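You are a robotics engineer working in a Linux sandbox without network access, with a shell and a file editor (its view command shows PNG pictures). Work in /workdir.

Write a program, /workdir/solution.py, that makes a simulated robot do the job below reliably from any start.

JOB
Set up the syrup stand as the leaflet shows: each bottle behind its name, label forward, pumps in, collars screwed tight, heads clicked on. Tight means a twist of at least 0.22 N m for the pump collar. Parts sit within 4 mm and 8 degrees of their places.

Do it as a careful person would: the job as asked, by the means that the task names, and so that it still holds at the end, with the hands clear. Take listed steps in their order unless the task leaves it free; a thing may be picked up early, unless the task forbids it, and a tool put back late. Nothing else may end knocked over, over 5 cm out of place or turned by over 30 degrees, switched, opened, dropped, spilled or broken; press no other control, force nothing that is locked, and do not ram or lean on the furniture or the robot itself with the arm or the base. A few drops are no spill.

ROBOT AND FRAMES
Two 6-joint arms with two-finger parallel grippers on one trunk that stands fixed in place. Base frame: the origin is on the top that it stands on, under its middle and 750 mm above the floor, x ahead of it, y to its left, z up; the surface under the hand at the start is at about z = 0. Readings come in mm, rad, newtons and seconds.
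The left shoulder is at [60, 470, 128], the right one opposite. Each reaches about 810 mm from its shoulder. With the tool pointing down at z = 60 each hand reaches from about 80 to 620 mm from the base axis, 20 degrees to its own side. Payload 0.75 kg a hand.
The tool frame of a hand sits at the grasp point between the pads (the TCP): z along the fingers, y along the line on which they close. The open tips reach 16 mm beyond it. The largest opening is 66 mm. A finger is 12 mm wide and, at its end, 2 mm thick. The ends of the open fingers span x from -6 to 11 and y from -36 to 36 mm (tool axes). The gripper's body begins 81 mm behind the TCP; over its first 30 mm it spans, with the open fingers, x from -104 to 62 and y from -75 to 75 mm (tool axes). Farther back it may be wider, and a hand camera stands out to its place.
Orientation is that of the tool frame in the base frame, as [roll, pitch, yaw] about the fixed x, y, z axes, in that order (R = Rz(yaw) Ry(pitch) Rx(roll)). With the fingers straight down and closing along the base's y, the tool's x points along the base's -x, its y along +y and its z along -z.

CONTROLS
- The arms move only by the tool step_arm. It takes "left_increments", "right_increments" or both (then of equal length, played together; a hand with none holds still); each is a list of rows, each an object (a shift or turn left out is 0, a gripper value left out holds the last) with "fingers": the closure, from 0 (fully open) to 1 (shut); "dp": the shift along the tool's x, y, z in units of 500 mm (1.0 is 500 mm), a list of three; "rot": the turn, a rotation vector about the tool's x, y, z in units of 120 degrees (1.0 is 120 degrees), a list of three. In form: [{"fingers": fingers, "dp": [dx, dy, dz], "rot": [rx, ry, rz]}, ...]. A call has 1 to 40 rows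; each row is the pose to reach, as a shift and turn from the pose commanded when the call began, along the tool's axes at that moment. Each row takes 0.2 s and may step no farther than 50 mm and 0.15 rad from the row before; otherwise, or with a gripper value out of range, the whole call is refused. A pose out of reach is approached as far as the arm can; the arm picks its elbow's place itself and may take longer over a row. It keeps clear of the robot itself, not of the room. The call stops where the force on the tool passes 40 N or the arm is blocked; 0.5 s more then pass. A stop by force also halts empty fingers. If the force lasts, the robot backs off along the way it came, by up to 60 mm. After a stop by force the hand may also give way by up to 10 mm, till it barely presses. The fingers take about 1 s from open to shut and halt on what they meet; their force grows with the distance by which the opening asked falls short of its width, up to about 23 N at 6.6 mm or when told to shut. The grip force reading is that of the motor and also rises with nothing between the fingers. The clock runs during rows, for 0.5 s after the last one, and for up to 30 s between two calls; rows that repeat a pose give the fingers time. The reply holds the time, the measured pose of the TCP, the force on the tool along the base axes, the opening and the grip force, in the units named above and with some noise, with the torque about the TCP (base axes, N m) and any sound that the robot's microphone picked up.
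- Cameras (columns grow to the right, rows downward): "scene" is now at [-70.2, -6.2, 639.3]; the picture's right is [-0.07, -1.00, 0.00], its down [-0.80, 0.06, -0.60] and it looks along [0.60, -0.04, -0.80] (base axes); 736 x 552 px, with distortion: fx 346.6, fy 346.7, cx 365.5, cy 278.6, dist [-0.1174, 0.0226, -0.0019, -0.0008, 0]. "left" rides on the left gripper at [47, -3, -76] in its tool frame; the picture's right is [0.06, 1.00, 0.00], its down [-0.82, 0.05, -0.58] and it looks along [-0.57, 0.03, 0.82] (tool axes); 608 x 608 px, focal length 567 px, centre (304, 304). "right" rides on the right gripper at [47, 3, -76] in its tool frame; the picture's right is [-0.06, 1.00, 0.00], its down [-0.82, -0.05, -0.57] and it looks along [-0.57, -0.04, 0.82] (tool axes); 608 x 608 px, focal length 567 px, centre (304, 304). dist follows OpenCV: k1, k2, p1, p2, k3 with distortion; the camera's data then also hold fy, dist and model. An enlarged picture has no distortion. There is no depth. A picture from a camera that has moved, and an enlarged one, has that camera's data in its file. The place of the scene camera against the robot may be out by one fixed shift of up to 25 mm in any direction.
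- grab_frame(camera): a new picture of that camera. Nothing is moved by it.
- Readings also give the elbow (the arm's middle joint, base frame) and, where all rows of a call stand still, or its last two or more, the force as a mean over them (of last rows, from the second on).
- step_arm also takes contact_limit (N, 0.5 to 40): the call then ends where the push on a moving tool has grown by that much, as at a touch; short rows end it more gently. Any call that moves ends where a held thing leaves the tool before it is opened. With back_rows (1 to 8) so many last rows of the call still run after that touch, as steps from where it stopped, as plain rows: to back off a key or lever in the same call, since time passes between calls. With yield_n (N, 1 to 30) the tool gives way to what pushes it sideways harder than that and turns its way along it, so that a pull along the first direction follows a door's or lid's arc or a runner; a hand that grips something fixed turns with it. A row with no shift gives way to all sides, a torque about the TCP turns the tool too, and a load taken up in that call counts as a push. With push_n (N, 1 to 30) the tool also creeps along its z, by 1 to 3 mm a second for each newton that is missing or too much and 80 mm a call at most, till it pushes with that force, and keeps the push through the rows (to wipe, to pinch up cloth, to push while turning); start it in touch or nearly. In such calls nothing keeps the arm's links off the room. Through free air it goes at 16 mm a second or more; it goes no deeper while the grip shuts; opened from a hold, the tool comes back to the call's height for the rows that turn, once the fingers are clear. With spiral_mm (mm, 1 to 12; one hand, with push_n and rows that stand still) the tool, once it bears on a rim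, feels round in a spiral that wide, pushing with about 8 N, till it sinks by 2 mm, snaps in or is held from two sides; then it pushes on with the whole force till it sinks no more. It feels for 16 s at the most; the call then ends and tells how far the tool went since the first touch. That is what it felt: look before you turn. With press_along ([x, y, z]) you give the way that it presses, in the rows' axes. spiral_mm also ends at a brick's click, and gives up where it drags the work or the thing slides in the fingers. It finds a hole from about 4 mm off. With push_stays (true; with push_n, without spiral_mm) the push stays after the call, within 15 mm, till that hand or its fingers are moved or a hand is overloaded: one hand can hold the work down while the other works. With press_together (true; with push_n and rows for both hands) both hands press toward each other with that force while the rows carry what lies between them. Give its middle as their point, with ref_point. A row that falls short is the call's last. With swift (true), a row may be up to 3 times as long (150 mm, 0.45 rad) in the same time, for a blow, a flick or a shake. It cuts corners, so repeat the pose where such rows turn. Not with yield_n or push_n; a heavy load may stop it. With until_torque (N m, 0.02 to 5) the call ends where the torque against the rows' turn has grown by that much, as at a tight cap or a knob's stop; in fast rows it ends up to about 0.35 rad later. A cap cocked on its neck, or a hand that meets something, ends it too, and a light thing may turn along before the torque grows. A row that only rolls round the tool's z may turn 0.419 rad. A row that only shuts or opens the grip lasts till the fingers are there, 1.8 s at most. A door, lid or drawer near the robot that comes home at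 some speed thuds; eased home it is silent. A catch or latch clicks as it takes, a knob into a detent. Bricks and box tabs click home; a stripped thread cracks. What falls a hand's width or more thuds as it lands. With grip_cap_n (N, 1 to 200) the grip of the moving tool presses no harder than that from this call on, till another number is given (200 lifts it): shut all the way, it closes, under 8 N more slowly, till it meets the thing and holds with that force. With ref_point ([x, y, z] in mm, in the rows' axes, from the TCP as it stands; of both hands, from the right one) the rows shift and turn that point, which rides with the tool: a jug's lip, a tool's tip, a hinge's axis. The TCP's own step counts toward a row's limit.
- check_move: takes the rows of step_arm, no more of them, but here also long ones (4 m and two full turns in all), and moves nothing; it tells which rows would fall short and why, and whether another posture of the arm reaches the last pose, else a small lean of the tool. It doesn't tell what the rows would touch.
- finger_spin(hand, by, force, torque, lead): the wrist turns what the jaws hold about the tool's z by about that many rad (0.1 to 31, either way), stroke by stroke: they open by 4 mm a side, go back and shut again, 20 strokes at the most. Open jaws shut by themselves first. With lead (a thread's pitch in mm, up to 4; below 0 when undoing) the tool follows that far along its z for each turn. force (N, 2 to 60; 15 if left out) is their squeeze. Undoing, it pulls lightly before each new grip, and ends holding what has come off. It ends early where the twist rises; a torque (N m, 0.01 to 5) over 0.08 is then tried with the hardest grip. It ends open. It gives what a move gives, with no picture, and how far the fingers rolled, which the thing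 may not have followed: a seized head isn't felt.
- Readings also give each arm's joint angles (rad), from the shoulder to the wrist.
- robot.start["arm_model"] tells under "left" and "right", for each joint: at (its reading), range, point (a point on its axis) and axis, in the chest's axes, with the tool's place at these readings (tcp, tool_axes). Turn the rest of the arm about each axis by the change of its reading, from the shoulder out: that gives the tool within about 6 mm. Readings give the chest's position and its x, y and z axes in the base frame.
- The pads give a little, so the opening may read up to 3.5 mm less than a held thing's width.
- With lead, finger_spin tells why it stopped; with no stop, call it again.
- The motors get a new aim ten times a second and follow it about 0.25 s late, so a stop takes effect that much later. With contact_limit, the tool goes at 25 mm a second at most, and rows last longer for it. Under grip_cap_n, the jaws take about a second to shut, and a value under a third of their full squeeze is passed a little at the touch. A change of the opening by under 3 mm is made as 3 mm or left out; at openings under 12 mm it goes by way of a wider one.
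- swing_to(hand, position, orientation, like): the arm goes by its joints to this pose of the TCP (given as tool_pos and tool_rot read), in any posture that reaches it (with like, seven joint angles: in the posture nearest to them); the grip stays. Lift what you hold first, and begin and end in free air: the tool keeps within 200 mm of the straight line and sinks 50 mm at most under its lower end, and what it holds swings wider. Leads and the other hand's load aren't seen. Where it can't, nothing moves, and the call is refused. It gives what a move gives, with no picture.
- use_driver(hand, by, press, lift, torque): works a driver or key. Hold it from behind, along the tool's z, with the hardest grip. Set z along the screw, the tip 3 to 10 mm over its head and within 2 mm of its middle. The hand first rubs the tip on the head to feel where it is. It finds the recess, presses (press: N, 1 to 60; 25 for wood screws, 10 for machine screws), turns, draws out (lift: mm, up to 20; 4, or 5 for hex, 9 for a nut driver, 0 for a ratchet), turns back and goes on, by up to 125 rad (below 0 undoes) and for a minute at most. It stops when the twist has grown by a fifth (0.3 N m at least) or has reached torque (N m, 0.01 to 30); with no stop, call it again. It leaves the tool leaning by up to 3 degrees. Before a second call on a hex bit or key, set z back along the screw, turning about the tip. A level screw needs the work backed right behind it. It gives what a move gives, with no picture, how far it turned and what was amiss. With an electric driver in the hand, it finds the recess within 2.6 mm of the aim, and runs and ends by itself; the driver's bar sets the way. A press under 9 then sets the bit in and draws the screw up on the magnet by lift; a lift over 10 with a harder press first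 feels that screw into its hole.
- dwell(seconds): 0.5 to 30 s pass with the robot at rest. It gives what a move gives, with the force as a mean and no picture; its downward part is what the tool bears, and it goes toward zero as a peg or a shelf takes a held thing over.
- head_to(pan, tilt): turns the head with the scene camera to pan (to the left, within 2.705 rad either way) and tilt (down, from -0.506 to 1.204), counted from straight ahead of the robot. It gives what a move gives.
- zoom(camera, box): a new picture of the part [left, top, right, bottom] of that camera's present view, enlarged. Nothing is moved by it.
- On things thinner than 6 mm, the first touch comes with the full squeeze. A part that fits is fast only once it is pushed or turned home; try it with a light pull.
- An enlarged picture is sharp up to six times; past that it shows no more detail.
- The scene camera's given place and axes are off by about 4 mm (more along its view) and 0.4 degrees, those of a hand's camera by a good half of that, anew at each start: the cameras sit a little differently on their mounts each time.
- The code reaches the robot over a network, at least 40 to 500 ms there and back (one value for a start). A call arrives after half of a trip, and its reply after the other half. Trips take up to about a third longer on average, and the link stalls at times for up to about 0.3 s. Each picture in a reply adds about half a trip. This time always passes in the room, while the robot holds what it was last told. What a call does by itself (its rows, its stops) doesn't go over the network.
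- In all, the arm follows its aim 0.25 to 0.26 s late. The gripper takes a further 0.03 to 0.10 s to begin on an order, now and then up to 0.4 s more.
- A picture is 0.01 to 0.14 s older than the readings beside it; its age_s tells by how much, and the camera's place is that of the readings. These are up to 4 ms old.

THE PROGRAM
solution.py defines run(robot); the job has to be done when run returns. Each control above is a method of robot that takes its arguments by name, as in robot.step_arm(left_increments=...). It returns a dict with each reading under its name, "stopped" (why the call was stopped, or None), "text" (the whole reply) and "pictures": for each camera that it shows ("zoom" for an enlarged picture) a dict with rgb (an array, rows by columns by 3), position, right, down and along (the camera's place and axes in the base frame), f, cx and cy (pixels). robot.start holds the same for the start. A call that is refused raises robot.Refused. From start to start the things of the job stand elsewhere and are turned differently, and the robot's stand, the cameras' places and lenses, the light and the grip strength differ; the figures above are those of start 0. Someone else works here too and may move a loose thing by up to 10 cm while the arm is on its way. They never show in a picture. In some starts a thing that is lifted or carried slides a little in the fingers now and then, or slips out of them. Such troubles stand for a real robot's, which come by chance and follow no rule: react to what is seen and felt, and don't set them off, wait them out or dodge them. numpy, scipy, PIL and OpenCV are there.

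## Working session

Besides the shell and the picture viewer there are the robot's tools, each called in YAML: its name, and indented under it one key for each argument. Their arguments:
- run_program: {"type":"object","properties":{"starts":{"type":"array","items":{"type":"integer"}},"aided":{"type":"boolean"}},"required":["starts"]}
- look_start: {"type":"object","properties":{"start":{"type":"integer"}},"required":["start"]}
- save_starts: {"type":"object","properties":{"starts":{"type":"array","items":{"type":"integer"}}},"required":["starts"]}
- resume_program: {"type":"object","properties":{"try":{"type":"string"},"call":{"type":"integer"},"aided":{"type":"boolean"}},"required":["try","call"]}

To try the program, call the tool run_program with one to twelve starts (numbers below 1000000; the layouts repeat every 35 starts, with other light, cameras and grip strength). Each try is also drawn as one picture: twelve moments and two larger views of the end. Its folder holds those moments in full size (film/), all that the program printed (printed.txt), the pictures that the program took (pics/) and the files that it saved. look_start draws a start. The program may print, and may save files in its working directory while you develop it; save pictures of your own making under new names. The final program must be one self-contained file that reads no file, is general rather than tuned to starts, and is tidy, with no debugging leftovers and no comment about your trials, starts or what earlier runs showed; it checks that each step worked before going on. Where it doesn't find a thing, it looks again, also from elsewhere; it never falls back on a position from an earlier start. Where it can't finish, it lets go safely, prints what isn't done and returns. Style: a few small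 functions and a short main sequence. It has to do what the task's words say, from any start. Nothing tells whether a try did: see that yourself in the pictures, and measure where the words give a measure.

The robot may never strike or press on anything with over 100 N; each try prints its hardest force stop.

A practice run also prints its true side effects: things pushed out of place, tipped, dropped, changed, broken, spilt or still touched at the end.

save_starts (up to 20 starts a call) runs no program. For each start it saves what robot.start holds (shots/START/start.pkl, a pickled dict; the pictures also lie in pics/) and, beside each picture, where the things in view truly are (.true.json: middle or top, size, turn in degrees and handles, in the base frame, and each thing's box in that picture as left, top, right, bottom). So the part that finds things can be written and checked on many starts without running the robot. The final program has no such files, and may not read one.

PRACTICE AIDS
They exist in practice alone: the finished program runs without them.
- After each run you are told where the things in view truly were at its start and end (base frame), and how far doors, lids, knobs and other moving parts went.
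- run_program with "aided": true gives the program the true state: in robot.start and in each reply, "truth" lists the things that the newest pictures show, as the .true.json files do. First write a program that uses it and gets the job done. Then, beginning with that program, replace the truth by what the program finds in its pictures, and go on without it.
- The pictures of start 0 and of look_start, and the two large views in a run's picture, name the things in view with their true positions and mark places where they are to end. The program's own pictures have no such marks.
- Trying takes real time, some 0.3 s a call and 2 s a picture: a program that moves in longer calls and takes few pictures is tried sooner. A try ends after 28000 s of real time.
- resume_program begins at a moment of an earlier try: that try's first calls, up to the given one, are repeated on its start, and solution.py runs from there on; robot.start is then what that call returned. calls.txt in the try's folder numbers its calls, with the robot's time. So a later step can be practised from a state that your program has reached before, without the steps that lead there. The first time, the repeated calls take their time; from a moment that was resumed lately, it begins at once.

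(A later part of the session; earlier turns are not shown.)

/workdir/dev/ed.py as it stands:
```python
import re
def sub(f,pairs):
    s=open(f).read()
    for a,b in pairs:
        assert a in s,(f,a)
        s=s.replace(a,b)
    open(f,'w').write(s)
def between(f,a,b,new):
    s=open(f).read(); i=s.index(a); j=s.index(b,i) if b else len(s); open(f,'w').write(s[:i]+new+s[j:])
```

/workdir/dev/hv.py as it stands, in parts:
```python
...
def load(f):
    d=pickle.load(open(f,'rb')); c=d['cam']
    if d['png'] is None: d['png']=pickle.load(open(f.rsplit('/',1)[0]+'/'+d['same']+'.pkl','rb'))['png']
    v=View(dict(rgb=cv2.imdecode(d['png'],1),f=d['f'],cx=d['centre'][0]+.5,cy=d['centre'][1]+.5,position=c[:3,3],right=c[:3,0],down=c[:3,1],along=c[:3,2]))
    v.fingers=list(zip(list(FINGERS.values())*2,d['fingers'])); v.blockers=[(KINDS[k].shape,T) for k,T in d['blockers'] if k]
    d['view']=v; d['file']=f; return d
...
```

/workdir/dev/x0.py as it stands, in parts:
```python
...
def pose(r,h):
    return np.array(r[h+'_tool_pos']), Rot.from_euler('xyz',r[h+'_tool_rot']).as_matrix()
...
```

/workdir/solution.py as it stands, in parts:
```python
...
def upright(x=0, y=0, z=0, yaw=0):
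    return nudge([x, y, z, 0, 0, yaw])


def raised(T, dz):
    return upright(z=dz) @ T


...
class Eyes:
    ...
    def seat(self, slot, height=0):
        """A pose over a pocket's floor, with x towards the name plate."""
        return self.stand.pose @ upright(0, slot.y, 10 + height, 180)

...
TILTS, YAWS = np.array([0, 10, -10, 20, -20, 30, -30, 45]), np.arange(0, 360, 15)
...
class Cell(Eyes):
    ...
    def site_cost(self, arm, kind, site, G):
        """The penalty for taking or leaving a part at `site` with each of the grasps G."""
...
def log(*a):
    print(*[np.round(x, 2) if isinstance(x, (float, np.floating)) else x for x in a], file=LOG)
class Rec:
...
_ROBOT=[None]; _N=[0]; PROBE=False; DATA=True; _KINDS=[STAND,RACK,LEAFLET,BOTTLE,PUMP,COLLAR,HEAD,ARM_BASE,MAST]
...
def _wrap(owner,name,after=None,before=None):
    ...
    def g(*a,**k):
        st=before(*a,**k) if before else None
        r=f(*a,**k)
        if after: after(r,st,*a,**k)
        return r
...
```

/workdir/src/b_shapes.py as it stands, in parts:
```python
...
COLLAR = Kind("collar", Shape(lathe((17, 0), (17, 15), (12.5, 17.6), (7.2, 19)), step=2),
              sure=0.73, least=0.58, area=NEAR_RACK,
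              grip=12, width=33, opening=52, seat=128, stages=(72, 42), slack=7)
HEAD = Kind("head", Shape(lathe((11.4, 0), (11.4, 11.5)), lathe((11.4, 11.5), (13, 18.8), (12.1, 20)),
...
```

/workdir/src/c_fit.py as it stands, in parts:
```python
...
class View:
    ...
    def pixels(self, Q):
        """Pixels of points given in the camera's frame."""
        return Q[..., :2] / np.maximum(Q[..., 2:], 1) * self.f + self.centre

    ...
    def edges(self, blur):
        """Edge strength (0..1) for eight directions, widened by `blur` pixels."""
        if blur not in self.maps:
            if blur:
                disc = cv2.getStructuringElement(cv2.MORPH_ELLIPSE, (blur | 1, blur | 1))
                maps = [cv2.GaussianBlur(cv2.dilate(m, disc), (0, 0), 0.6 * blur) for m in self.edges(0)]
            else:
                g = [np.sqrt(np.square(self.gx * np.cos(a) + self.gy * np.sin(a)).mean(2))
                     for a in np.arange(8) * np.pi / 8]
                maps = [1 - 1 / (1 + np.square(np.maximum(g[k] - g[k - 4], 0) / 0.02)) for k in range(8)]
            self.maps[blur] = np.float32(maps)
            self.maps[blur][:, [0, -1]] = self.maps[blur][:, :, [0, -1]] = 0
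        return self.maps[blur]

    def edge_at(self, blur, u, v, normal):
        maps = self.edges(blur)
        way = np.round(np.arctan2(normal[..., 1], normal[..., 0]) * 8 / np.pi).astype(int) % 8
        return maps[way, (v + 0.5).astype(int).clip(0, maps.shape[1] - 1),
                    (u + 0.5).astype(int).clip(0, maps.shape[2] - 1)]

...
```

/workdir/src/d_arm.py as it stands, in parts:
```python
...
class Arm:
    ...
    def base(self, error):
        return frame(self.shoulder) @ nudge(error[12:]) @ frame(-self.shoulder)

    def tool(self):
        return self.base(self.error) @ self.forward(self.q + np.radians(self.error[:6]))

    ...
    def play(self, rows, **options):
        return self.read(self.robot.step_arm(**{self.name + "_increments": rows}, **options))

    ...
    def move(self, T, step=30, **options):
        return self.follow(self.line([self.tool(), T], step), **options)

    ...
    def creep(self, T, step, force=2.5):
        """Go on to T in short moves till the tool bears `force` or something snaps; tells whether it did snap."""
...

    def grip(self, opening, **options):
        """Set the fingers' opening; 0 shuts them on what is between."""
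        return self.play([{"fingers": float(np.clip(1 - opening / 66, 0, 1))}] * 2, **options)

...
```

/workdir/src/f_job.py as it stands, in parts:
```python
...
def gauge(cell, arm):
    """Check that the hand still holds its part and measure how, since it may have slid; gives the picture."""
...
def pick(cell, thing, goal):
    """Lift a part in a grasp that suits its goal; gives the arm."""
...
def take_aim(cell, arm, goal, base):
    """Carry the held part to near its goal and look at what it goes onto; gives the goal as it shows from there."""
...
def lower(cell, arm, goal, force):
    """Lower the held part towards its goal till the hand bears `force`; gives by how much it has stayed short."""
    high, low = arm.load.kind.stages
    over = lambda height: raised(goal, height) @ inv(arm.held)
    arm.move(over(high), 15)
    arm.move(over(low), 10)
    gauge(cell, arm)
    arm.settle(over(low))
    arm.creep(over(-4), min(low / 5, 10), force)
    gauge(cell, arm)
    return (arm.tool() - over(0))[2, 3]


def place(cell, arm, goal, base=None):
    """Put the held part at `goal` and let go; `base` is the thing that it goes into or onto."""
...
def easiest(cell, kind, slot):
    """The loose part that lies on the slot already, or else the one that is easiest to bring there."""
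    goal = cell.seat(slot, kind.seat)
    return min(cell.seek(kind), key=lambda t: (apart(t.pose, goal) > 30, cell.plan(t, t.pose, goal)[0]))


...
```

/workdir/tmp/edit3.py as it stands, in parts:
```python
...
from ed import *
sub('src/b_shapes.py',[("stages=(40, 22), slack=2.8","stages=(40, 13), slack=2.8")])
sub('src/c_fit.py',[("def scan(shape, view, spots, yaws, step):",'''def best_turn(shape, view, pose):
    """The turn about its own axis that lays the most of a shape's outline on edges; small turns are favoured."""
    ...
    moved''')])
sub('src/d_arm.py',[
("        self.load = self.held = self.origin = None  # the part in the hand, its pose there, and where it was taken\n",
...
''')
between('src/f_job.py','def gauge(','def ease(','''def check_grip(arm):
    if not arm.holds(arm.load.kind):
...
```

```bash
cd /workdir && grep -n -E "^==|!!|PICK |halfway|SHIFT" runs/029_start109/log.txt | cut -c1-150 | head -60; grep -n -E "bottle" runs/029_start109/log.txt | sed -n 1,26p | cut -c1-210
```

```text
68:== #37 t120 bottle in -85
71:   #38 t120 PICK bottle (232.0 95.5 -0.0 yaw 176 lean 0.0) cost 24
104:== #76 t172 bottle in 0
107:   #77 t172 PICK bottle (400.1 72.2 0.1 yaw 165 lean 0.0) cost 24
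140:== #119 t226 bottle in 85
149:   #125 t247 PICK bottle (303.0 88.4 -0.2 yaw 3 lean 0.0) cost 11
182:== #168 t306 pump in 85
183:   #168 t306 PICK pump (396.3 -377.4 123.2 yaw 0 lean 0.0) cost 67
204:== #206 t359 pump in 0
205:   #206 t359 PICK pump (396.2 -322.4 123.2 yaw 0 lean 0.0) cost 56
226:== #242 t406 pump in -85
227:   #242 t406 PICK pump (396.1 -267.4 123.2 yaw 0 lean 0.0) cost 47
248:== #279 t454 collar on 85
249:   #279 t454 PICK collar (117.1 -277.3 -0.0 yaw -0 lean 0.0) cost 16
270:== #307 t492 collar on 0
271:   #307 t492 PICK collar (390.6 -159.1 0.3 yaw 0 lean 0.0) cost 2
292:== #338 t532 collar on -85
293:   #338 t532 PICK collar (317.0 -265.9 -0.2 yaw -0 lean 0.0) cost 59
325:== #382 t587 collar tight 85
354:== #430 t661 collar tight 0
383:== #479 t736 collar tight -85
409:== #519 t799 head on 85
410:   #519 t799 PICK head (198.5 -348.9 -0.5 yaw 98 lean 0.0) cost 39
431:== #550 t848 head on 0
432:   #550 t848 PICK head (281.3 -383.1 -0.2 yaw -111 lean 0.0) cost 10
453:== #577 t888 head on -85
454:   halfway 58.19 (150.0 -140.0 0.0 yaw -90 lean 0.0)
455:   #577 t888 PICK head (332.3 -365.3 -0.1 yaw -90 lean 0.0) cost 98
476:!! #608 t946 Trying again: a head does not sit right.
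478:== #612 t950 head on -85
479:   #612 t950 PICK head (275.2 -178.0 175.0 yaw -179 lean 0.3) cost 0
500:!! #643 t994 Trying again: a head is not where it should be.
503:== #647 t1002 head on -85
538:!! #688 t1154 Trying again: no head is to be found.
541:== #692 t1163 head on -85
580:!! #737 t1321 Trying again: no head is to be found.
583:== #741 t1330 head on -85
622:!! #786 t1493 Trying again: no head is to be found.
625:== #790 t1501 head on -85
660:!! #831 t1652 Stopped: no head is to be found. Not done: [['head on', 'head clicked'], ['head clicked'], ['head clicked']]
7:#7 t4 FOUND bottle [('(232.0 95.5 -0.0 yaw -4 lean 0.0)', 0.87, 136), ('(400.1 72.2 0.1 yaw 75 lean 0.0)', 0.77, 12), ('(303.0 88.4 -0.2 yaw 3 lean 0.0)', 0.76, 37)]
68:== #37 t120 bottle in -85
69:    #38 t120 read_faces S o004_bottle (230.7 95.4 0.9 yaw -5 lean 0.0) moved [-1.4 -0.1  0.9] [-0.   0.  -0.6] sup 0.81 ERR [-1.3 -0.6  0.9] yaw -180 TILT 0
71:   #38 t120 PICK bottle (232.0 95.5 -0.0 yaw 176 lean 0.0) cost 24
73:    #41 t133 sight H o005_bottle (231.8 95.1 -0.5 yaw 176 lean 0.0) moved [-0.2 -0.4 -0.5] [-0.  -0.  -0.1] sup 0.70 ERR [-0.1 -0.9 -0.5] yaw 1 TILT 0
75:    #46 t139 sight H o006_bottle (231.9 95.2 -0.7 yaw 176 lean 0.0) moved [ 0.1  0.1 -0.2] [-0.   0.  -0.2] sup 0.69 ERR [-0.1 -0.9 -0.7] yaw 1 TILT 0
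77:    #50 t142 gauge S o007_bottle (229.4 92.7 29.2 yaw 176 lean 2.0) moved [1.  1.4 1.2] [ 0.3  0.2 -0. ] sup 0.73 ERR [-1.1 -0.1  1.2] yaw -0 TILT 2
78:    #50 t142 gauge S o008_bottle (229.1 92.6 29.7 yaw 176 lean 2.0) moved [0.8 1.3 1.7] [0.3 0.2 0.1] sup 0.72 ERR [-1.3 -0.2  1.7] yaw -0 TILT 2
79:    #50 t142 gauge H o009_bottle (230.1 92.0 27.1 yaw 176 lean 1.9) moved [ 0.7 -0.7 -2.1] [-0.   0.1  0.4] sup 0.71 ERR [-0.5 -0.9 -1. ] yaw 0 TILT 2
80:    #50 t142 gauge H o010_bottle (228.7 92.0 27.3 yaw 175 lean 2.0) moved [-0.7 -0.7 -1.9] [-0.1 -0.6 -0.7] sup 0.64 ERR [-1.1 -1.  -0.8] yaw -1 TILT 2
81:   #50 t142 PICKED bottle right open 25.9 grip pt [-2.1 -0.6 11.7]
84:    #54 t147 gauge S o012_bottle (277.0 -176.5 58.9 yaw -179 lean 1.3) moved [ 0.5  0.6 -1.1] [0.7 0.8 0.6] sup 0.70 ERR [-0.3  0.8 -1.1] yaw 1 TILT 1
85:    #54 t147 gauge S o013_bottle (277.4 -176.6 58.3 yaw -179 lean 1.3) moved [ 0.9  0.4 -1.8] [0.7 0.8 0.7] sup 0.71 ERR [ 0.1  0.6 -1.8] yaw 1 TILT 1
86:    #54 t147 gauge H o014_bottle (277.3 -177.5 59.4 yaw 180 lean 1.0) moved [ 0.3 -1.   0.5] [-0.2 -0.5 -0.9] sup 0.57 ERR [ 0.5 -0.4 -0.6] yaw -0 TILT 1
87:    #54 t147 gauge H o015_bottle (275.2 -178.8 61.0 yaw 179 lean 0.9) moved [-1.8 -2.3  2.1] [-0.3 -1.2 -1.8] sup 0.67 ERR [-0.8 -1.8  1. ] yaw -1 TILT 1
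89:    #58 t151 gauge S o017_bottle (279.6 -173.9 51.4 yaw -178 lean 1.7) moved [ 1.2  2.7 -0.7] [0.2 1.2 1.1] sup 0.71 ERR [-0.3  1.1 -0.6] yaw 1 TILT 1
90:    #58 t151 gauge S o018_bottle (279.8 -174.0 50.9 yaw -178 lean 1.6) moved [ 1.4  2.5 -1.2] [0.3 1.1 1.4] sup 0.71 ERR [-0.   0.9 -1.1] yaw 1 TILT 1
91:    #58 t151 gauge H o019_bottle (281.3 -174.8 50.7 yaw -179 lean 1.7) moved [ 1.7 -0.9 -0.7] [-0.1  0.  -0.1] sup 0.64 ERR [ 1.4  0.  -1.4] yaw 0 TILT 1
92:    #58 t151 gauge H o020_bottle (278.5 -175.7 51.2 yaw 179 lean 0.6) moved [-1.1 -1.9 -0.2] [-0.4 -1.4 -2.4] sup 0.57 ERR [ 0.2 -1.3 -0.8] yaw -2 TILT 1
95:    #67 t160 gauge S o021_bottle (275.0 -177.5 9.8 yaw -179 lean 0.3) moved [-1.3 -0.7  0.6] [ 0.4 -0.4  1.2] sup 0.66 ERR [ 0.2 -0.2 -0.2] yaw 1 TILT 1
96:    #67 t160 gauge S o022_bottle (273.4 -177.0 10.5 yaw -179 lean 0.6) moved [-3.  -0.2  1.3] [ 0.6 -0.7  0.3] sup 0.70 ERR [-1.   0.5  0.5] yaw 1 TILT 1
97:    #67 t160 gauge H o023_bottle (273.2 -178.4 9.7 yaw -180 lean 1.2) moved [-1.8 -0.9 -0.1] [-0.3 -1.  -1.4] sup 0.61 ERR [-0.4 -1.5 -0.3] yaw 0 TILT 1
98:    #67 t160 gauge H o024_bottle (272.7 -178.7 10.0 yaw 179 lean 1.4) moved [-2.3 -1.2  0.2] [-0.4 -1.2 -2.1] sup 0.64 ERR [-0.7 -1.8  0. ] yaw -1 TILT 1
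99:    #70 t165 sight H o025_bottle (277.5 -177.6 9.7 yaw -179 lean 1.1) moved [ 1.7  0.2 -0.2] [-0.2  1.   1. ] sup 0.72 ERR [ 1.3 -0.9 -0.3] yaw 1 TILT 0
102:    #76 t172 read_faces S o028_bottle (274.7 -176.8 10.1 yaw -178 lean 0.0) moved [-2.8  0.9  0.1] [ 0.  -0.   0.4] sup 0.69 ERR [-0.3  0.2  0.1] yaw 2 TILT 0
104:== #76 t172 bottle in 0
```

```bash
cd /workdir && sed -n 453,502p runs/029_start109/log.txt | cut -c1-215
```

```text
== #577 t888 head on -85
   halfway 58.19 (150.0 -140.0 0.0 yaw -90 lean 0.0)
   #577 t888 PICK head (332.3 -365.3 -0.1 yaw -90 lean 0.0) cost 98
   #580 t908 travel right (316.2 -355.9 63.5 yaw 150 tilt 20)
    #581 t908 sight H o214_head (333.0 -365.0 -0.7 yaw -85 lean 0.0) moved [ 0.7  0.3 -0.6] [0.  0.  4.8] sup 0.95 ERR [ 1.4  0.5 -0.7] yaw 1 TILT 0
     #585 t913 creep 3  off [ 0.5 -0.   0.2] z/F 16.8/5 9.7/4 0.2/5 lat 7.6 3.4 0.5
    #586 t913 sight H o215_head (333.2 -365.3 -0.6 yaw -85 lean 0.0) moved [ 0.2 -0.2  0.1] [-0.   0.   0.4] sup 0.87 ERR [ 1.7  0.3 -0.6] yaw 1 TILT 0
     #588 t916 settle 2 [0.3 0.8 0.9]
    #591 t919 gauge H o216_head (334.1 -367.7 38.9 yaw -57 lean 1.6) moved [ 1.7 -0.6  0.7] [-1.2 -1.1  7.8] sup 0.94 ERR [ 1.3 -0.2  0.2] yaw 0 TILT 1
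    #591 t919 gauge H o217_head (333.9 -367.3 38.8 yaw -57 lean 1.1) moved [ 1.5 -0.2  0.5] [-1.1  0.2  7.8] sup 0.92 ERR [ 1.2 -0.1 -0.3] yaw 0 TILT 1
   #591 t919 PICKED head right open 23.6 grip pt [ 1.6 -0.5 10.2]
   #592 t929 travel right (305.1 -157.3 232.5 yaw 32 tilt 20)
    #593 t929 track S o218_stand (275.1 -93.0 0.0 yaw 0 lean 0.0) moved [ 0.1 -0.   0. ] [-0.   0.  -0.1] sup 0.92 ERR [ 0.1 -0.   0. ] yaw -180 TILT 0
    #594 t929 gauge H o219_head (302.8 -158.1 206.9 yaw -180 lean 0.7) moved [ 0.2 -0.  -0.1] [ 0.2  0.6 -0. ] sup 0.94 ERR [ 0.3 -0.  -0.2] yaw 0 TILT 2
    #594 t929 gauge H o220_head (303.1 -158.3 207.0 yaw 180 lean 1.9) moved [ 0.5 -0.3 -0.1] [ 1.   1.5 -0.1] sup 0.93 ERR [ 0.4 -0.1 -0.4] yaw -0 TILT 2
    #594 t929 take_aim H o221_collar (275.6 -178.3 132.2 yaw -30 lean 0.0) moved [0.1 0.5 0.7] [ 0. -0. -0.] sup 0.85 ERR [ 0.7 -0.3  1.7] yaw 0 TILT 0
    #597 t934 gauge H o222_head (275.1 -178.3 184.7 yaw -180 lean 0.8) moved [ 0.2 -0.   0. ] [ 0.2  0.6 -0.1] sup 0.95 ERR [ 0.5 -0.3 -0.5] yaw 0 TILT 1
    #597 t934 gauge H o223_head (275.4 -178.3 184.7 yaw -180 lean 1.8) moved [ 0.5 -0.1  0. ] [ 0.3  1.6 -0.1] sup 0.93 ERR [ 0.6 -0.3 -0.8] yaw 0 TILT 1
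     #597 t934 settle 0 [-0.8  0.   0.1]
     #604 t942 creep 7  off [-0.   0.3  3.5] z/F 16.3/3 12.4/3 10.4/3 7.6/3 4.4/7 3.5/12 3.5/0 lat 0.7 1.2 0.4 0.5 0.3
    #605 t942 gauge H o224_head (275.1 -178.7 171.4 yaw -180 lean 0.3) moved [ 0.1 -0.   0. ] [ 0.1  0.3 -0. ] sup 0.93 ERR [ 0.6 -0.8  0.3] yaw 0 TILT 1
    #605 t942 gauge H o225_head (275.3 -178.7 171.3 yaw -180 lean 1.0) moved [ 0.3 -0.1 -0. ] [ 0.2  1.  -0.1] sup 0.93 ERR [ 0.7 -0.8  0.1] yaw 0 TILT 1
    #608 t946 sight H o226_head (275.2 -178.0 175.0 yaw -179 lean 0.3) moved [-0.5  0.3  3.4] [ 0.3 -0.1  1. ] sup 0.84 ERR [ 0.7 -0.3  4.1] yaw 1 TILT 1
!! #608 t946 Trying again: a head does not sit right.
    #610 t950 track S o227_stand (275.1 -93.0 0.0 yaw 0 lean 0.0) moved [ 0.1 -0.   0. ] [-0.   0.  -0.1] sup 0.92 
== #612 t950 head on -85
   #612 t950 PICK head (275.2 -178.0 175.0 yaw -179 lean 0.3) cost 0
   #614 t961 travel right (275.3 -177.7 240.5 yaw 161 tilt 0)
    #615 t961 sight H o228_head (275.4 -178.7 171.7 yaw -179 lean 1.2) moved [ 0.3 -0.7 -3.4] [ 0.6  0.9 -0.8] sup 0.83 ERR [ 0.8 -0.8  0.4] yaw 1 TILT 1
     #619 t967 creep 3  off [-0.5 -0.1  0.1] z/F 19.9/1 9.9/2 0.1/4 lat 1.3 0.6 0.5
    #620 t967 sight H o229_head (275.3 -178.7 171.1 yaw -179 lean 1.2) moved [-0.1  0.1 -0.6] [ 0.  0. -0.] sup 0.79 ERR [ 0.7 -0.7 -0.1] yaw 1 TILT 1
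     #623 t970 settle 3 [-0.1 -0.6  0.9]
    #626 t973 gauge H o230_head (274.7 -180.9 207.3 yaw -179 lean 1.1) moved [-0.5  1.1  0.4] [-0.6  0.1  0.2] sup 0.78 ERR [ 0.2 -0.1  0.1] yaw 1 TILT 1
    #626 t973 gauge H o231_head (274.7 -181.0 206.7 yaw -180 lean 4.8) moved [-0.5  1.1 -0.2] [ 0.2  3.9 -0.5] sup 0.71 ERR [-0.5  0.2 -1.6] yaw 0 TILT 1
   #626 t973 PICKED head right open 22.9 grip pt [-0.9 -0.8  8.5]
   #627 t976 travel right (263.0 -173.5 232.0 yaw 160 tilt 1)
    #628 t976 track S o232_stand (275.1 -93.0 0.0 yaw 0 lean 0.0) moved [ 0.1 -0.   0. ] [-0.   0.  -0.1] sup 0.84 ERR [ 0.1 -0.   0. ] yaw -180 TILT 0
    #629 t976 gauge H o233_head (261.6 -172.2 210.9 yaw -180 lean 0.1) moved [ 0.1 -0.   0.3] [-0.1 -0.1  0.1] sup 0.75 ERR [ 1.2 -0.4 -0.1] yaw 0 TILT 1
    #629 t976 gauge H o234_head (261.6 -172.2 210.9 yaw -180 lean 0.2) moved [0.1 0.  0.3] [-0.1 -0.2  0.1] sup 0.76 ERR [ 1.1 -0.3 -0.1] yaw 0 TILT 1
    #629 t976 take_aim H o235_collar (273.6 -173.1 131.7 yaw -30 lean 0.0) moved [-1.9  5.7  0.2] [-0.  0. -0.] sup 0.55 ERR [ 24.7  -9.1 -22.8] yaw 0 TILT 0
    #632 t981 gauge H o236_head (276.2 -179.6 183.7 yaw -180 lean 0.3) moved [-0.  -0.  -0.1] [ 0.1  0.1 -0. ] sup 0.76 ERR [ 0.7 -0.7 -0.4] yaw 0 TILT 0
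    #632 t981 gauge H o237_head (276.2 -179.6 183.6 yaw -180 lean 0.3) moved [-0.   0.  -0.1] [ 0.1  0.1 -0. ] sup 0.76 ERR [ 0.7 -0.6 -0.4] yaw 0 TILT 0
     #632 t981 settle 0 [ 0.6 -0.8 -0.3]
     #639 t989 creep 7  off [-0.4  0.5 -0.8] z/F 15.0/3 13.8/1 9.6/4 7.1/3 4.2/3 1.2/3 -0.8/3 lat 1.5 1.6 1.1 0.5 0.6
    #640 t989 gauge H o238_head (275.7 -180.2 166.1 yaw -180 lean 0.2) moved [ 0.  -0.   0.1] [ 0. -0. -0.] sup 0.69 ERR [ 1.2 -0.3  0.1] yaw 0 TILT 1
    #640 t989 gauge H o239_head (275.7 -180.2 166.1 yaw -180 lean 0.2) moved [ 0.  -0.   0.1] [ 0. -0. -0.] sup 0.68 ERR [ 1.2 -0.3  0.1] yaw 0 TILT 1
    #643 t994 sight H o240_head (272.6 -176.3 170.8 yaw 131 lean 2.2) moved [-2.9  2.4 -0.2] [  0.4  -2.2 -49.1] sup 0.55 ERR [  4.2 -70.   -1.7] yaw -50 TILT 0
!! #643 t994 Trying again: a head is not where it should be.
    #645 t1002 track S o241_stand (275.1 -93.0 0.0 yaw 0 lean 0.0) moved [0.1 0.  0. ] [-0.   0.  -0.1] sup 0.84 
#647 t1002 FOUND head []
```

```bash
cd /workdir && grep -n -B34 -m1 "does not go home" runs/029_start133/log.txt | cut -c1-200 | grep -v "gauge.*XX"
```

```text
251-   #296 t588 PICKED collar right open 33.2 grip pt [-0.5  0.6  9. ]
252-   #297 t594 travel right (243.5 42.5 229.6 yaw 60 tilt 29)
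253-    #298 t594 track S o122_stand (253.9 -26.4 0.0 yaw 1 lean 0.0) moved [ 0.1 -0.   0. ] [-0. -0. -0.] sup 0.93 ERR [ 0.1 -0.   0. ] yaw -179 TILT 0
254-    #299 t594 gauge H o123_collar (246.5 48.5 204.4 yaw 61 lean 0.8) moved [ 0.2  0.3 -0.4] [-0.  -0.3 -0. ] sup 0.87 ERR [-1.4 -1.   0.9] yaw 0 TILT 2
255-    #299 t594 gauge H o124_collar (246.5 48.6 204.4 yaw 61 lean 0.7) moved [ 0.3  0.4 -0.5] [ 0.  -0.3  0. ] sup 0.87 ERR [-1.4 -0.9  0.9] yaw 0 TILT 2
256-    #299 t594 take_aim H o125_pump (251.7 59.8 141.3 yaw 76 lean 0.0) moved [-0.  -0.1 -0.7] [-0.  0.  0.] sup 0.73 ERR [-1.2  0.2 -0.7] yaw 0 TILT 0
257-    #302 t600 gauge H o126_collar (251.9 59.7 176.8 yaw 60 lean 0.3) moved [-0.  0.  0.] [-0.1  0.1 -0.1] sup 0.90 ERR [-2.  -0.8  0.3] yaw 0 TILT 2
258-    #302 t600 gauge H o127_collar (251.9 59.7 176.8 yaw 60 lean 0.3) moved [-0.  0.  0.] [-0.1  0.  -0.1] sup 0.90 ERR [-2.  -0.8  0.3] yaw 0 TILT 2
259-     #305 t604 settle 3 [-0.2  1.2  0.7]
260-     #310 t612 creep 5  off [ 0.7  1.6 20.1] z/F 39.2/2 32.1/0 25.2/2 20.1/10 20.1/3 lat 0.4 0.4 1.2 1.8 1.7
261-    #311 t612 gauge H o128_collar (252.8 62.2 153.5 yaw 61 lean 0.5) moved [ 0.  0. -0.] [-0.1  0.1 -0.1] sup 0.88 ERR [-2.2 -1.5  1. ] yaw 0 TILT 1
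262-    #311 t612 gauge H o129_collar (252.8 62.2 153.5 yaw 61 lean 0.5) moved [ 0. -0. -0.] [-0.2  0.1 -0.1] sup 0.89 ERR [-2.2 -1.5  1. ] yaw 0 TILT 1
263-   #313 t617 travel right (243.6 42.2 230.1 yaw 60 tilt 29)
264-    #314 t617 track S o130_stand (253.9 -26.4 0.0 yaw 1 lean 0.0) moved [ 0.1 -0.   0. ] [-0. -0. -0.] sup 0.93 ERR [ 0.1 -0.   0. ] yaw -179 TILT 0
265-    #315 t617 gauge H o131_collar (246.2 47.4 210.5 yaw 60 lean 0.4) moved [-0.  -0.1  0. ] [0.  0.3 0. ] sup 0.82 ERR [-1.7 -1.2  0. ] yaw 0 TILT 2
266-    #315 t617 gauge H o132_collar (246.1 47.3 210.6 yaw 60 lean 0.6) moved [-0.1 -0.2  0.1] [0.1 0.4 0. ] sup 0.79 ERR [-1.7 -1.2  0.1] yaw 0 TILT 2
267-    #315 t617 take_aim H o133_pump (252.0 60.0 141.4 yaw 76 lean 0.0) moved [ 0.3  0.2 -0.6] [0. 0. 0.] sup 0.69 ERR [-1.9 -0.6 -0.6] yaw 0 TILT 0
268-    #318 t623 gauge H o134_collar (252.8 59.9 180.7 yaw 61 lean 0.3) moved [ 0.  0. -0.] [ 0.1 -0.2  0. ] sup 0.87 ERR [-2.1 -1.8  1.2] yaw 0 TILT 1
269-    #318 t623 gauge H o135_collar (252.8 59.9 180.7 yaw 61 lean 0.3) moved [ 0.   0.1 -0. ] [ 0.  -0.2  0. ] sup 0.87 ERR [-2.1 -1.7  1.2] yaw 0 TILT 1
270-     #318 t623 settle 0 [ 0.7 -0.2  1.3]
271-     #324 t632 creep 6  off [ 1.8  1.4 19.7] z/F 38.3/4 30.8/4 24.1/3 19.9/8 19.6/15 19.7/7 lat 1.9 1.9 2.2 3.0 2.3
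272-    #325 t632 gauge H o136_collar (254.2 62.3 153.4 yaw 61 lean 0.9) moved [-0.2 -0.3  0.1] [0.  2.1 0. ] sup 0.78 ERR [-1.6 -1.2  0.9] yaw 0 TILT 3
273-    #325 t632 gauge H o137_collar (254.0 62.0 153.5 yaw 61 lean 1.8) moved [-0.4 -0.6  0.3] [0.2 3.  0.1] sup 0.89 ERR [-1.7 -1.4  1. ] yaw 0 TILT 3
274-   #327 t638 travel right (241.3 38.8 229.5 yaw 60 tilt 32)
275-    #328 t638 track S o138_stand (253.9 -26.4 0.0 yaw 1 lean 0.0) moved [ 0.1 -0.   0. ] [-0. -0. -0.] sup 0.93 ERR [ 0.1 -0.   0. ] yaw -179 TILT 0
276-    #329 t638 gauge H o139_collar (241.9 44.5 204.9 yaw 61 lean 0.7) moved [-0. -0.  0.] [0.1 0.1 0.1] sup 0.83 ERR [-2.  -1.   0.4] yaw 0 TILT 2
277-    #329 t638 gauge H o140_collar (241.8 44.5 205.0 yaw 61 lean 0.7) moved [-0. -0.  0.] [0.1 0.2 0.1] sup 0.82 ERR [-2.  -1.   0.5] yaw 0 TILT 2
278-    #329 t638 take_aim H o141_pump (252.0 60.6 141.3 yaw 76 lean 0.0) moved [ 0.2  0.7 -0.7] [0. 0. 0.] sup 0.72 ERR [-1.9 -0.  -0.7] yaw 0 TILT 0
279-    #332 t644 gauge H o142_collar (252.5 61.3 179.0 yaw 60 lean 0.2) moved [-0.  0.  0.] [ 0.1 -0.1  0. ] sup 0.84 ERR [-2.3 -1.3  0.5] yaw 0 TILT 1
280-    #332 t644 gauge H o143_collar (252.6 61.4 178.9 yaw 60 lean 0.3) moved [ 0.   0.1 -0. ] [ 0.1 -0.1  0.1] sup 0.85 ERR [-2.3 -1.3  0.4] yaw 0 TILT 1
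281-     #332 t644 settle 0 [ 0.5  0.7 -0.3]
282-     #338 t653 creep 6  off [ 1.1  0.3 19. ] z/F 38.1/3 30.0/3 22.6/3 20.4/9 19.3/14 19.0/7 lat 0.6 0.1 2.4 2.0 1.2
283-    #339 t653 gauge H o144_collar (254.6 63.4 151.8 yaw 61 lean 0.5) moved [ 1.2  1.5 -1. ] [0.3 1.1 0.2] sup 0.50 ERR [-0.2  0.8 -0.7] yaw 0 TILT 7
284-    #339 t653 gauge H o145_collar (252.7 60.8 153.2 yaw 61 lean 5.6) moved [-0.7 -1.1  0.4] [ 0.   6.4 -0. ] sup 0.91 ERR [-1.7 -1.1  0.7] yaw 0 TILT 7
285:!! #340 t656 Trying again: a collar does not go home.
```

```bash
cd /workdir && grep -h -E "^==|!!" runs/029_start133/log.txt | sed -n 7,16p; for s in 105 109 113 119 127 133 136; do echo -n "$s: "; awk '/^==/{step=$4" "$5} /creep/{ if (step ~ /collar on|head on/) { s=$0; sub(/.*off \[/,"",s); sub(/\].*/,"",s); n=split(s,a," "); if ($4>3) printf "%s(%s,%s,%s) ", substr(step,1,1), a[1],a[2],a[3] } } END{print ""}' runs/029_start$s/log.txt; done; grep -B22 -A3 "does not sit right" runs/029_start136/log.txt | cut -c1-200 | tail -14;  grep -B6 -A3 "slipped" runs/029_start119/log.txt | cut -c1-200
```

```text
== #285 t564 collar on 85
!! #340 t656 Trying again: a collar does not go home.
== #360 t690 collar on 85
!! #415 t786 Trying again: a collar does not go home.
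== #434 t817 collar on 85
!! #489 t912 Trying again: a collar does not go home.
== #511 t948 collar on 85
== #573 t1050 collar on 0
== #604 t1107 collar on -85
== #633 t1164 collar tight 85
105: c(1.,0.3,4.) c(0.7,0.4,17.5) c(-0.5,1.6,4.) c(0.1,-0.1,4.1) h(-0.7,0.7,5.6) h(-0.4,-0.8,4.) h(-0.1,0.2,4.2) h(0.2,0.2,4.7) 
109: c(-1.2,1.9,4.6) c(0.6,0.2,3.8) c(1.2,0.9,19.7) c(1.2,0.2,3.3) h(-0.2,-0.2,6.) h(-0.2,-0.3,6.7) h(-0.,0.3,3.5) h(-0.4,0.5,-0.8) 
113: c(1.8,0.6,21.) c(0.5,-0.,20.6) c(-0.7,1.5,5.4) c(0.5,-0.5,4.1) c(0.1,-0.6,4.4) h(-0.1,-0.1,4.4) h(0.1,0.7,5.) h(-0.3,0.6,2.7) 
119: c(1.4,1.3,4.8) c(0.,1.7,3.9) c(1.7,1.1,20.1) c(1.2,-0.2,4.9) h(-0.5,0.,6.5) h(-0.5,0.,4.5) h(-0.3,1.9,4.6) h(-0.8,0.4,4.4) 
127: c(-0.6,1.1,4.6) c(1.,-0.1,4.2) c(-0.,0.7,21.) c(-0.,0.7,22.7) c(-0.2,1.,21.9) c(1.3,0.7,4.7) c(0.2,0.2,21.4) c(0.2,0.3,7.8) h(-0.2,0.1,4.4) h(-0.2,0.3,4.3) h(0.4,-0.3,4.9) 
133: c(0.7,1.6,20.1) c(1.8,1.4,19.7) c(1.1,0.3,19.) c(0.6,0.3,5.3) c(0.8,2.,20.1) c(0.7,1.5,19.6) c(1.1,0.7,20.) c(-0.3,1.,6.9) c(0.6,1.3,20.2) c(-0.8,1.1,20.1) c(0.,1.1,20.1) c(-0.7,1.5,6.6) c(0.1,1.9,20.2) c(0.8,2.4,20.1) c(-0.1,1.4,8.2) c(1.2,0.5,4.3) c(0.4,-0.2,4.7) h(0.4,-0.4,6.4) h(-0.4,0.1,4.6) h(-0.8,1.1,7.3) h(0.4,-0.1,3.2) 
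136: c(-0.8,1.5,20.3) c(1.3,0.2,4.1) c(0.1,-0.2,3.4) c(0.1,0.7,3.7) h(-0.3,-0.6,4.9) h(0.3,-0.1,5.2) h(-0.4,0.6,4.3) h(-0.,0.6,4.5) 
    #593 t962 gauge H o219_head (273.3 -201.3 210.9 yaw -180 lean 0.3) moved [ 0.  -0.  -0.2] [-0.1 -0.   0.1] sup 0.76 ERR [-0.1 -0.6 -1.1] yaw 0 TILT 1
    #593 t962 gauge H o220_head (273.3 -201.2 211.0 yaw -180 lean 0.3) moved [ 0.1  0.1 -0.1] [-0.4  0.1  0.1] sup 0.79 ERR [-0.1 -0.5 -1.1] yaw 0 TILT 1
    #593 t962 take_aim H o221_collar (254.6 -175.1 132.4 yaw 0 lean 0.0) moved [-1.   0.2  0.9] [-0. -0. -0.] sup 0.96 ERR [-0.3 -0.3  1.9] yaw 0 TILT 0
    #596 t968 gauge H o222_head (255.8 -174.3 186.4 yaw -180 lean 0.3) moved [-0.1 -0.   0.1] [-0.  -0.4  0.1] sup 0.80 ERR [-0.5 -0.5 -0.5] yaw 0 TILT 1
    #596 t968 gauge H o223_head (256.0 -173.8 186.5 yaw -180 lean 1.5) moved [0.1 0.5 0.2] [-1.4  0.3  0.2] sup 0.81 ERR [-0.4 -0.3 -0.5] yaw 0 TILT 1
     #597 t969 settle 1 [-0.4  0.7 -0.7]
     #604 t976 creep 7  off [-0.4  0.6  4.3] z/F 13.7/3 11.3/3 9.6/3 7.6/4 5.8/7 4.4/9 4.3/-1 lat 2.1 0.4 1.0 0.9 0.7
    #605 t976 gauge H o224_head (254.4 -174.8 172.4 yaw -180 lean 0.3) moved [ 0.  -0.  -0.1] [-0.   0.1  0.1] sup 0.80 ERR [ 0.1 -0.1 -0.6] yaw 0 TILT 1
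    #605 t976 gauge H o225_head (254.4 -174.6 172.4 yaw -180 lean 1.0) moved [-0.   0.2  0. ] [-0.8 -0.   0.1] sup 0.83 ERR [ 0.  -0.  -0.5] yaw 0 TILT 1
    #608 t981 sight H o226_head (255.2 -174.9 176.4 yaw -179 lean 0.1) moved [0.6 0.2 4.4] [ 0.1 -0.   0.8] sup 0.75 ERR [ 0.8 -0.4  3.4] yaw 1 TILT 1
!! #608 t981 Trying again: a head does not sit right.
    #610 t986 track S o227_stand (255.0 -89.8 0.0 yaw 0 lean 0.0) moved [0.1 0.  0. ] [-0.  0. -0.] sup 0.91 
== #612 t986 head on -85
   #612 t986 PICK head (255.2 -174.9 176.4 yaw -179 lean 0.1) cost 0
   #83 t216 travel left (347.8 65.6 168.5 yaw -52 tilt 30)
    #84 t216 sight H o030_bottle (363.7 45.8 0.2 yaw -158 lean 0.0) moved [-1.   2.   0.2] [ 0.  -0.  -0.5] sup 0.70 ERR [-2.1  3.7  0.2] yaw 0 TILT 0
     #88 t222 creep 3  off [-0.   0.1 -0.3] z/F 15.3/3 6.8/0 -0.3/0 lat 9.9 5.7 0.1
    #89 t222 sight H o031_bottle (363.3 45.9 0.0 yaw -157 lean 0.0) moved [-0.4  0.1 -0.1] [0.  0.  0.7] sup 0.68 ERR [-2.5  3.8  0. ] yaw 1 TILT 0
     #90 t224 settle 1 [-0.5  0.3 -0.9]
      [92 step_arm t=228] stopped in row 7 (left hand): the held thing left the tool  
!! #92 t228 Trying again: a bottle has slipped from the fingers.
    #96 t236 track S o032_stand (273.8 -84.9 0.0 yaw 1 lean 0.0) moved [0. 0. 0.] [-0.  0.  0.] sup 0.93 
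    #97 t236 track S o033_rack (396.2 -313.5 -0.8 yaw 1 lean 0.0) moved [-0. -0. -0.] [-0.  -0.   0.1] sup 0.83 
== #99 t236 bottle in 0
```

```bash
cd /workdir && cat > tmp/edit4.py <<'EOF'
import sys; sys.path.insert(0,'dev')
from ed import *
sub('src/b_shapes.py',[("stages=(72, 42), slack=7","stages=(72, 32), slack=7")])
sub('src/c_fit.py',[
('''        """Edge strength (0..1) for eight directions, widened by `blur` pixels."""''','''        """Edge strength (0..255) for eight directions, widened by `blur` pixels."""'''),
('''                maps = [1 - 1 / (1 + np.square(np.maximum(g[k] - g[k - 4], 0) / 0.02)) for k in range(8)]
            self.maps[blur] = np.float32(maps)
''','''                maps = [255 - 255 / (1 + np.square(np.maximum(g[k] - g[k - 4], 0) / 0.02)) for k in range(8)]
            self.maps[blur] = np.uint8(maps)
'''),
("(u + 0.5).astype(int).clip(0, maps.shape[2] - 1)]","(u + 0.5).astype(int).clip(0, maps.shape[2] - 1)] / np.float32(255)")])
sub('src/d_arm.py',[('''    def grip(self, opening''','''    def feel_round(self):
        """Press lightly downwards and circle till the held part sinks in."""
        self.play([{}] * 2, push_n=3, spiral_mm=4, press_along=(-self.tool()[2, :3]).tolist())

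    def grip(self, opening''')])
sub('src/f_job.py',[('''    arm.creep(over(-4), min(low / 5, 10), force)
    gauge(cell, arm)
''','''    arm.creep(over(-4), np.clip(low / 10, 2.6, 10), force)
    gauge(cell, arm)
    if (arm.tool() - over(0))[2, 3] > arm.load.kind.slack:
        arm.feel_round()
        gauge(cell, arm)
''')])
EOF
python3 tmp/edit4.py; cat > tmp/x_spiral.py <<'EOF'

def _go(c):
    slot=c.slots[2]; thing=easiest(c,COLLAR,slot); goal=c.seat(slot,COLLAR.seat); base=slot.parts[-1]; goal[:2,3]=base.pose[:2,3]
    arm=pick(c,thing,goal)
    turns = np.array([upright(yaw=yaw) for yaw in YAWS])
    goal = goal @ turns[np.argmin(c.site_cost(arm, COLLAR, goal, turns @ inv(arm.held)))]
    for d in ((0,0),(2.5,0),(0,2.5),(-2.5,0),(0,-2.5),(2.5,2.5)):
        aim=upright(*d)@take_aim(c,arm,goal,base)
        short=lower(c,arm,aim,3); log('RESULT',d,short)
        arm.move(raised(arm.tool(), max(72 - short, 10)), 15)
    place(c,arm,goal,base)
_wrap(Arm,'feel_round',lambda r,st,arm:log('   FELT',(arm.tool()-st)[:3,3].round(1),'bears %.0f'%arm.bears,_ROBOT[0].last['text'][:400].replace('\n',' | ')[:60]),lambda arm:arm.tool())
EOF
python3 dev/resume.py runs/029_start133 285 tmp/x_spiral.py && python3 -m py_compile solution.py
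```

```text
(no output)
```

resume_program:
  try: "029_start133"
  call: 285
  aided: true

```text
start 133: the program ran to its end; ended at 873 s after 145 calls; force stops 0; side effects: none; picture: runs/030_start133/film.png
truly, at the start (base frame, mm): vanilla syrup middle [335.0, 253.0, 66.0], turned -71.0 degrees; dip pump middle [383.0, -205.0, 82.0], turned -90.0 degrees; cherry syrup middle [326.0, 166.0, 66.0], turned -109.0 degrees; dip pump middle [383.0, -260.0, 82.0], turned -90.0 degrees; mint syrup middle [154.0, 172.0, 66.0], turned -60.0 degrees; dip pump middle [383.0, -315.0, 82.0], turned -90.0 degrees; pump collar middle [112.0, -189.0, 10.0], turned -84.0 degrees; pump head middle [160.0, -270.0, 10.0], turned -45.0 degrees; pump collar middle [244.0, -219.0, 10.0], turned -91.0 degrees; pump head middle [228.0, -293.0, 10.0], turned -18.0 degrees; pump collar middle [367.0, -123.0, 10.0], turned -96.0 degrees; pump head middle [307.0, -213.0, 10.0], turned 3.0 degrees; crank middle [391.0, 451.0, 19.0], turned -93.0 degrees; domed thumb nut middle [333.0, 520.0, 10.0], turned -90.0 degrees; thumb nut middle [263.0, 520.0, 9.0], turned -90.0 degrees; grounds drawer middle [248.0, 409.0, 21.0], turned -86.0 degrees
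truly, at the end (base frame, mm): vanilla syrup middle [263.0, 56.0, 76.0], turned -90.0 degrees; cherry syrup middle [263.0, -29.0, 76.0], turned -90.0 degrees; dip pump middle [264.0, -28.0, 100.0], turned 43.0 degrees; mint syrup middle [263.0, -115.0, 76.0], turned -90.0 degrees; dip pump middle [263.0, 55.0, 100.0], turned -4.0 degrees; pump collar middle [263.0, 56.0, 147.0], turned -48.0 degrees; pump head middle [160.0, -270.0, 10.0], turned -45.0 degrees; pump collar middle [244.0, -219.0, 10.0], turned -91.0 degrees; pump head middle [228.0, -293.0, 10.0], turned -18.0 degrees; pump collar middle [367.0, -123.0, 10.0], turned -96.0 degrees; pump head middle [307.0, -213.0, 10.0], turned 3.0 degrees; syrup stand middle [263.0, -30.0, 17.0], turned -90.0 degrees; crank middle [391.0, 451.0, 19.0], turned -93.0 degrees; domed thumb nut middle [333.0, 520.0, 10.0], turned -90.0 degrees; thumb nut middle [263.0, 520.0, 9.0], turned -90.0 degrees; grounds drawer middle [248.0, 409.0, 21.0], turned -86.0 degrees
```

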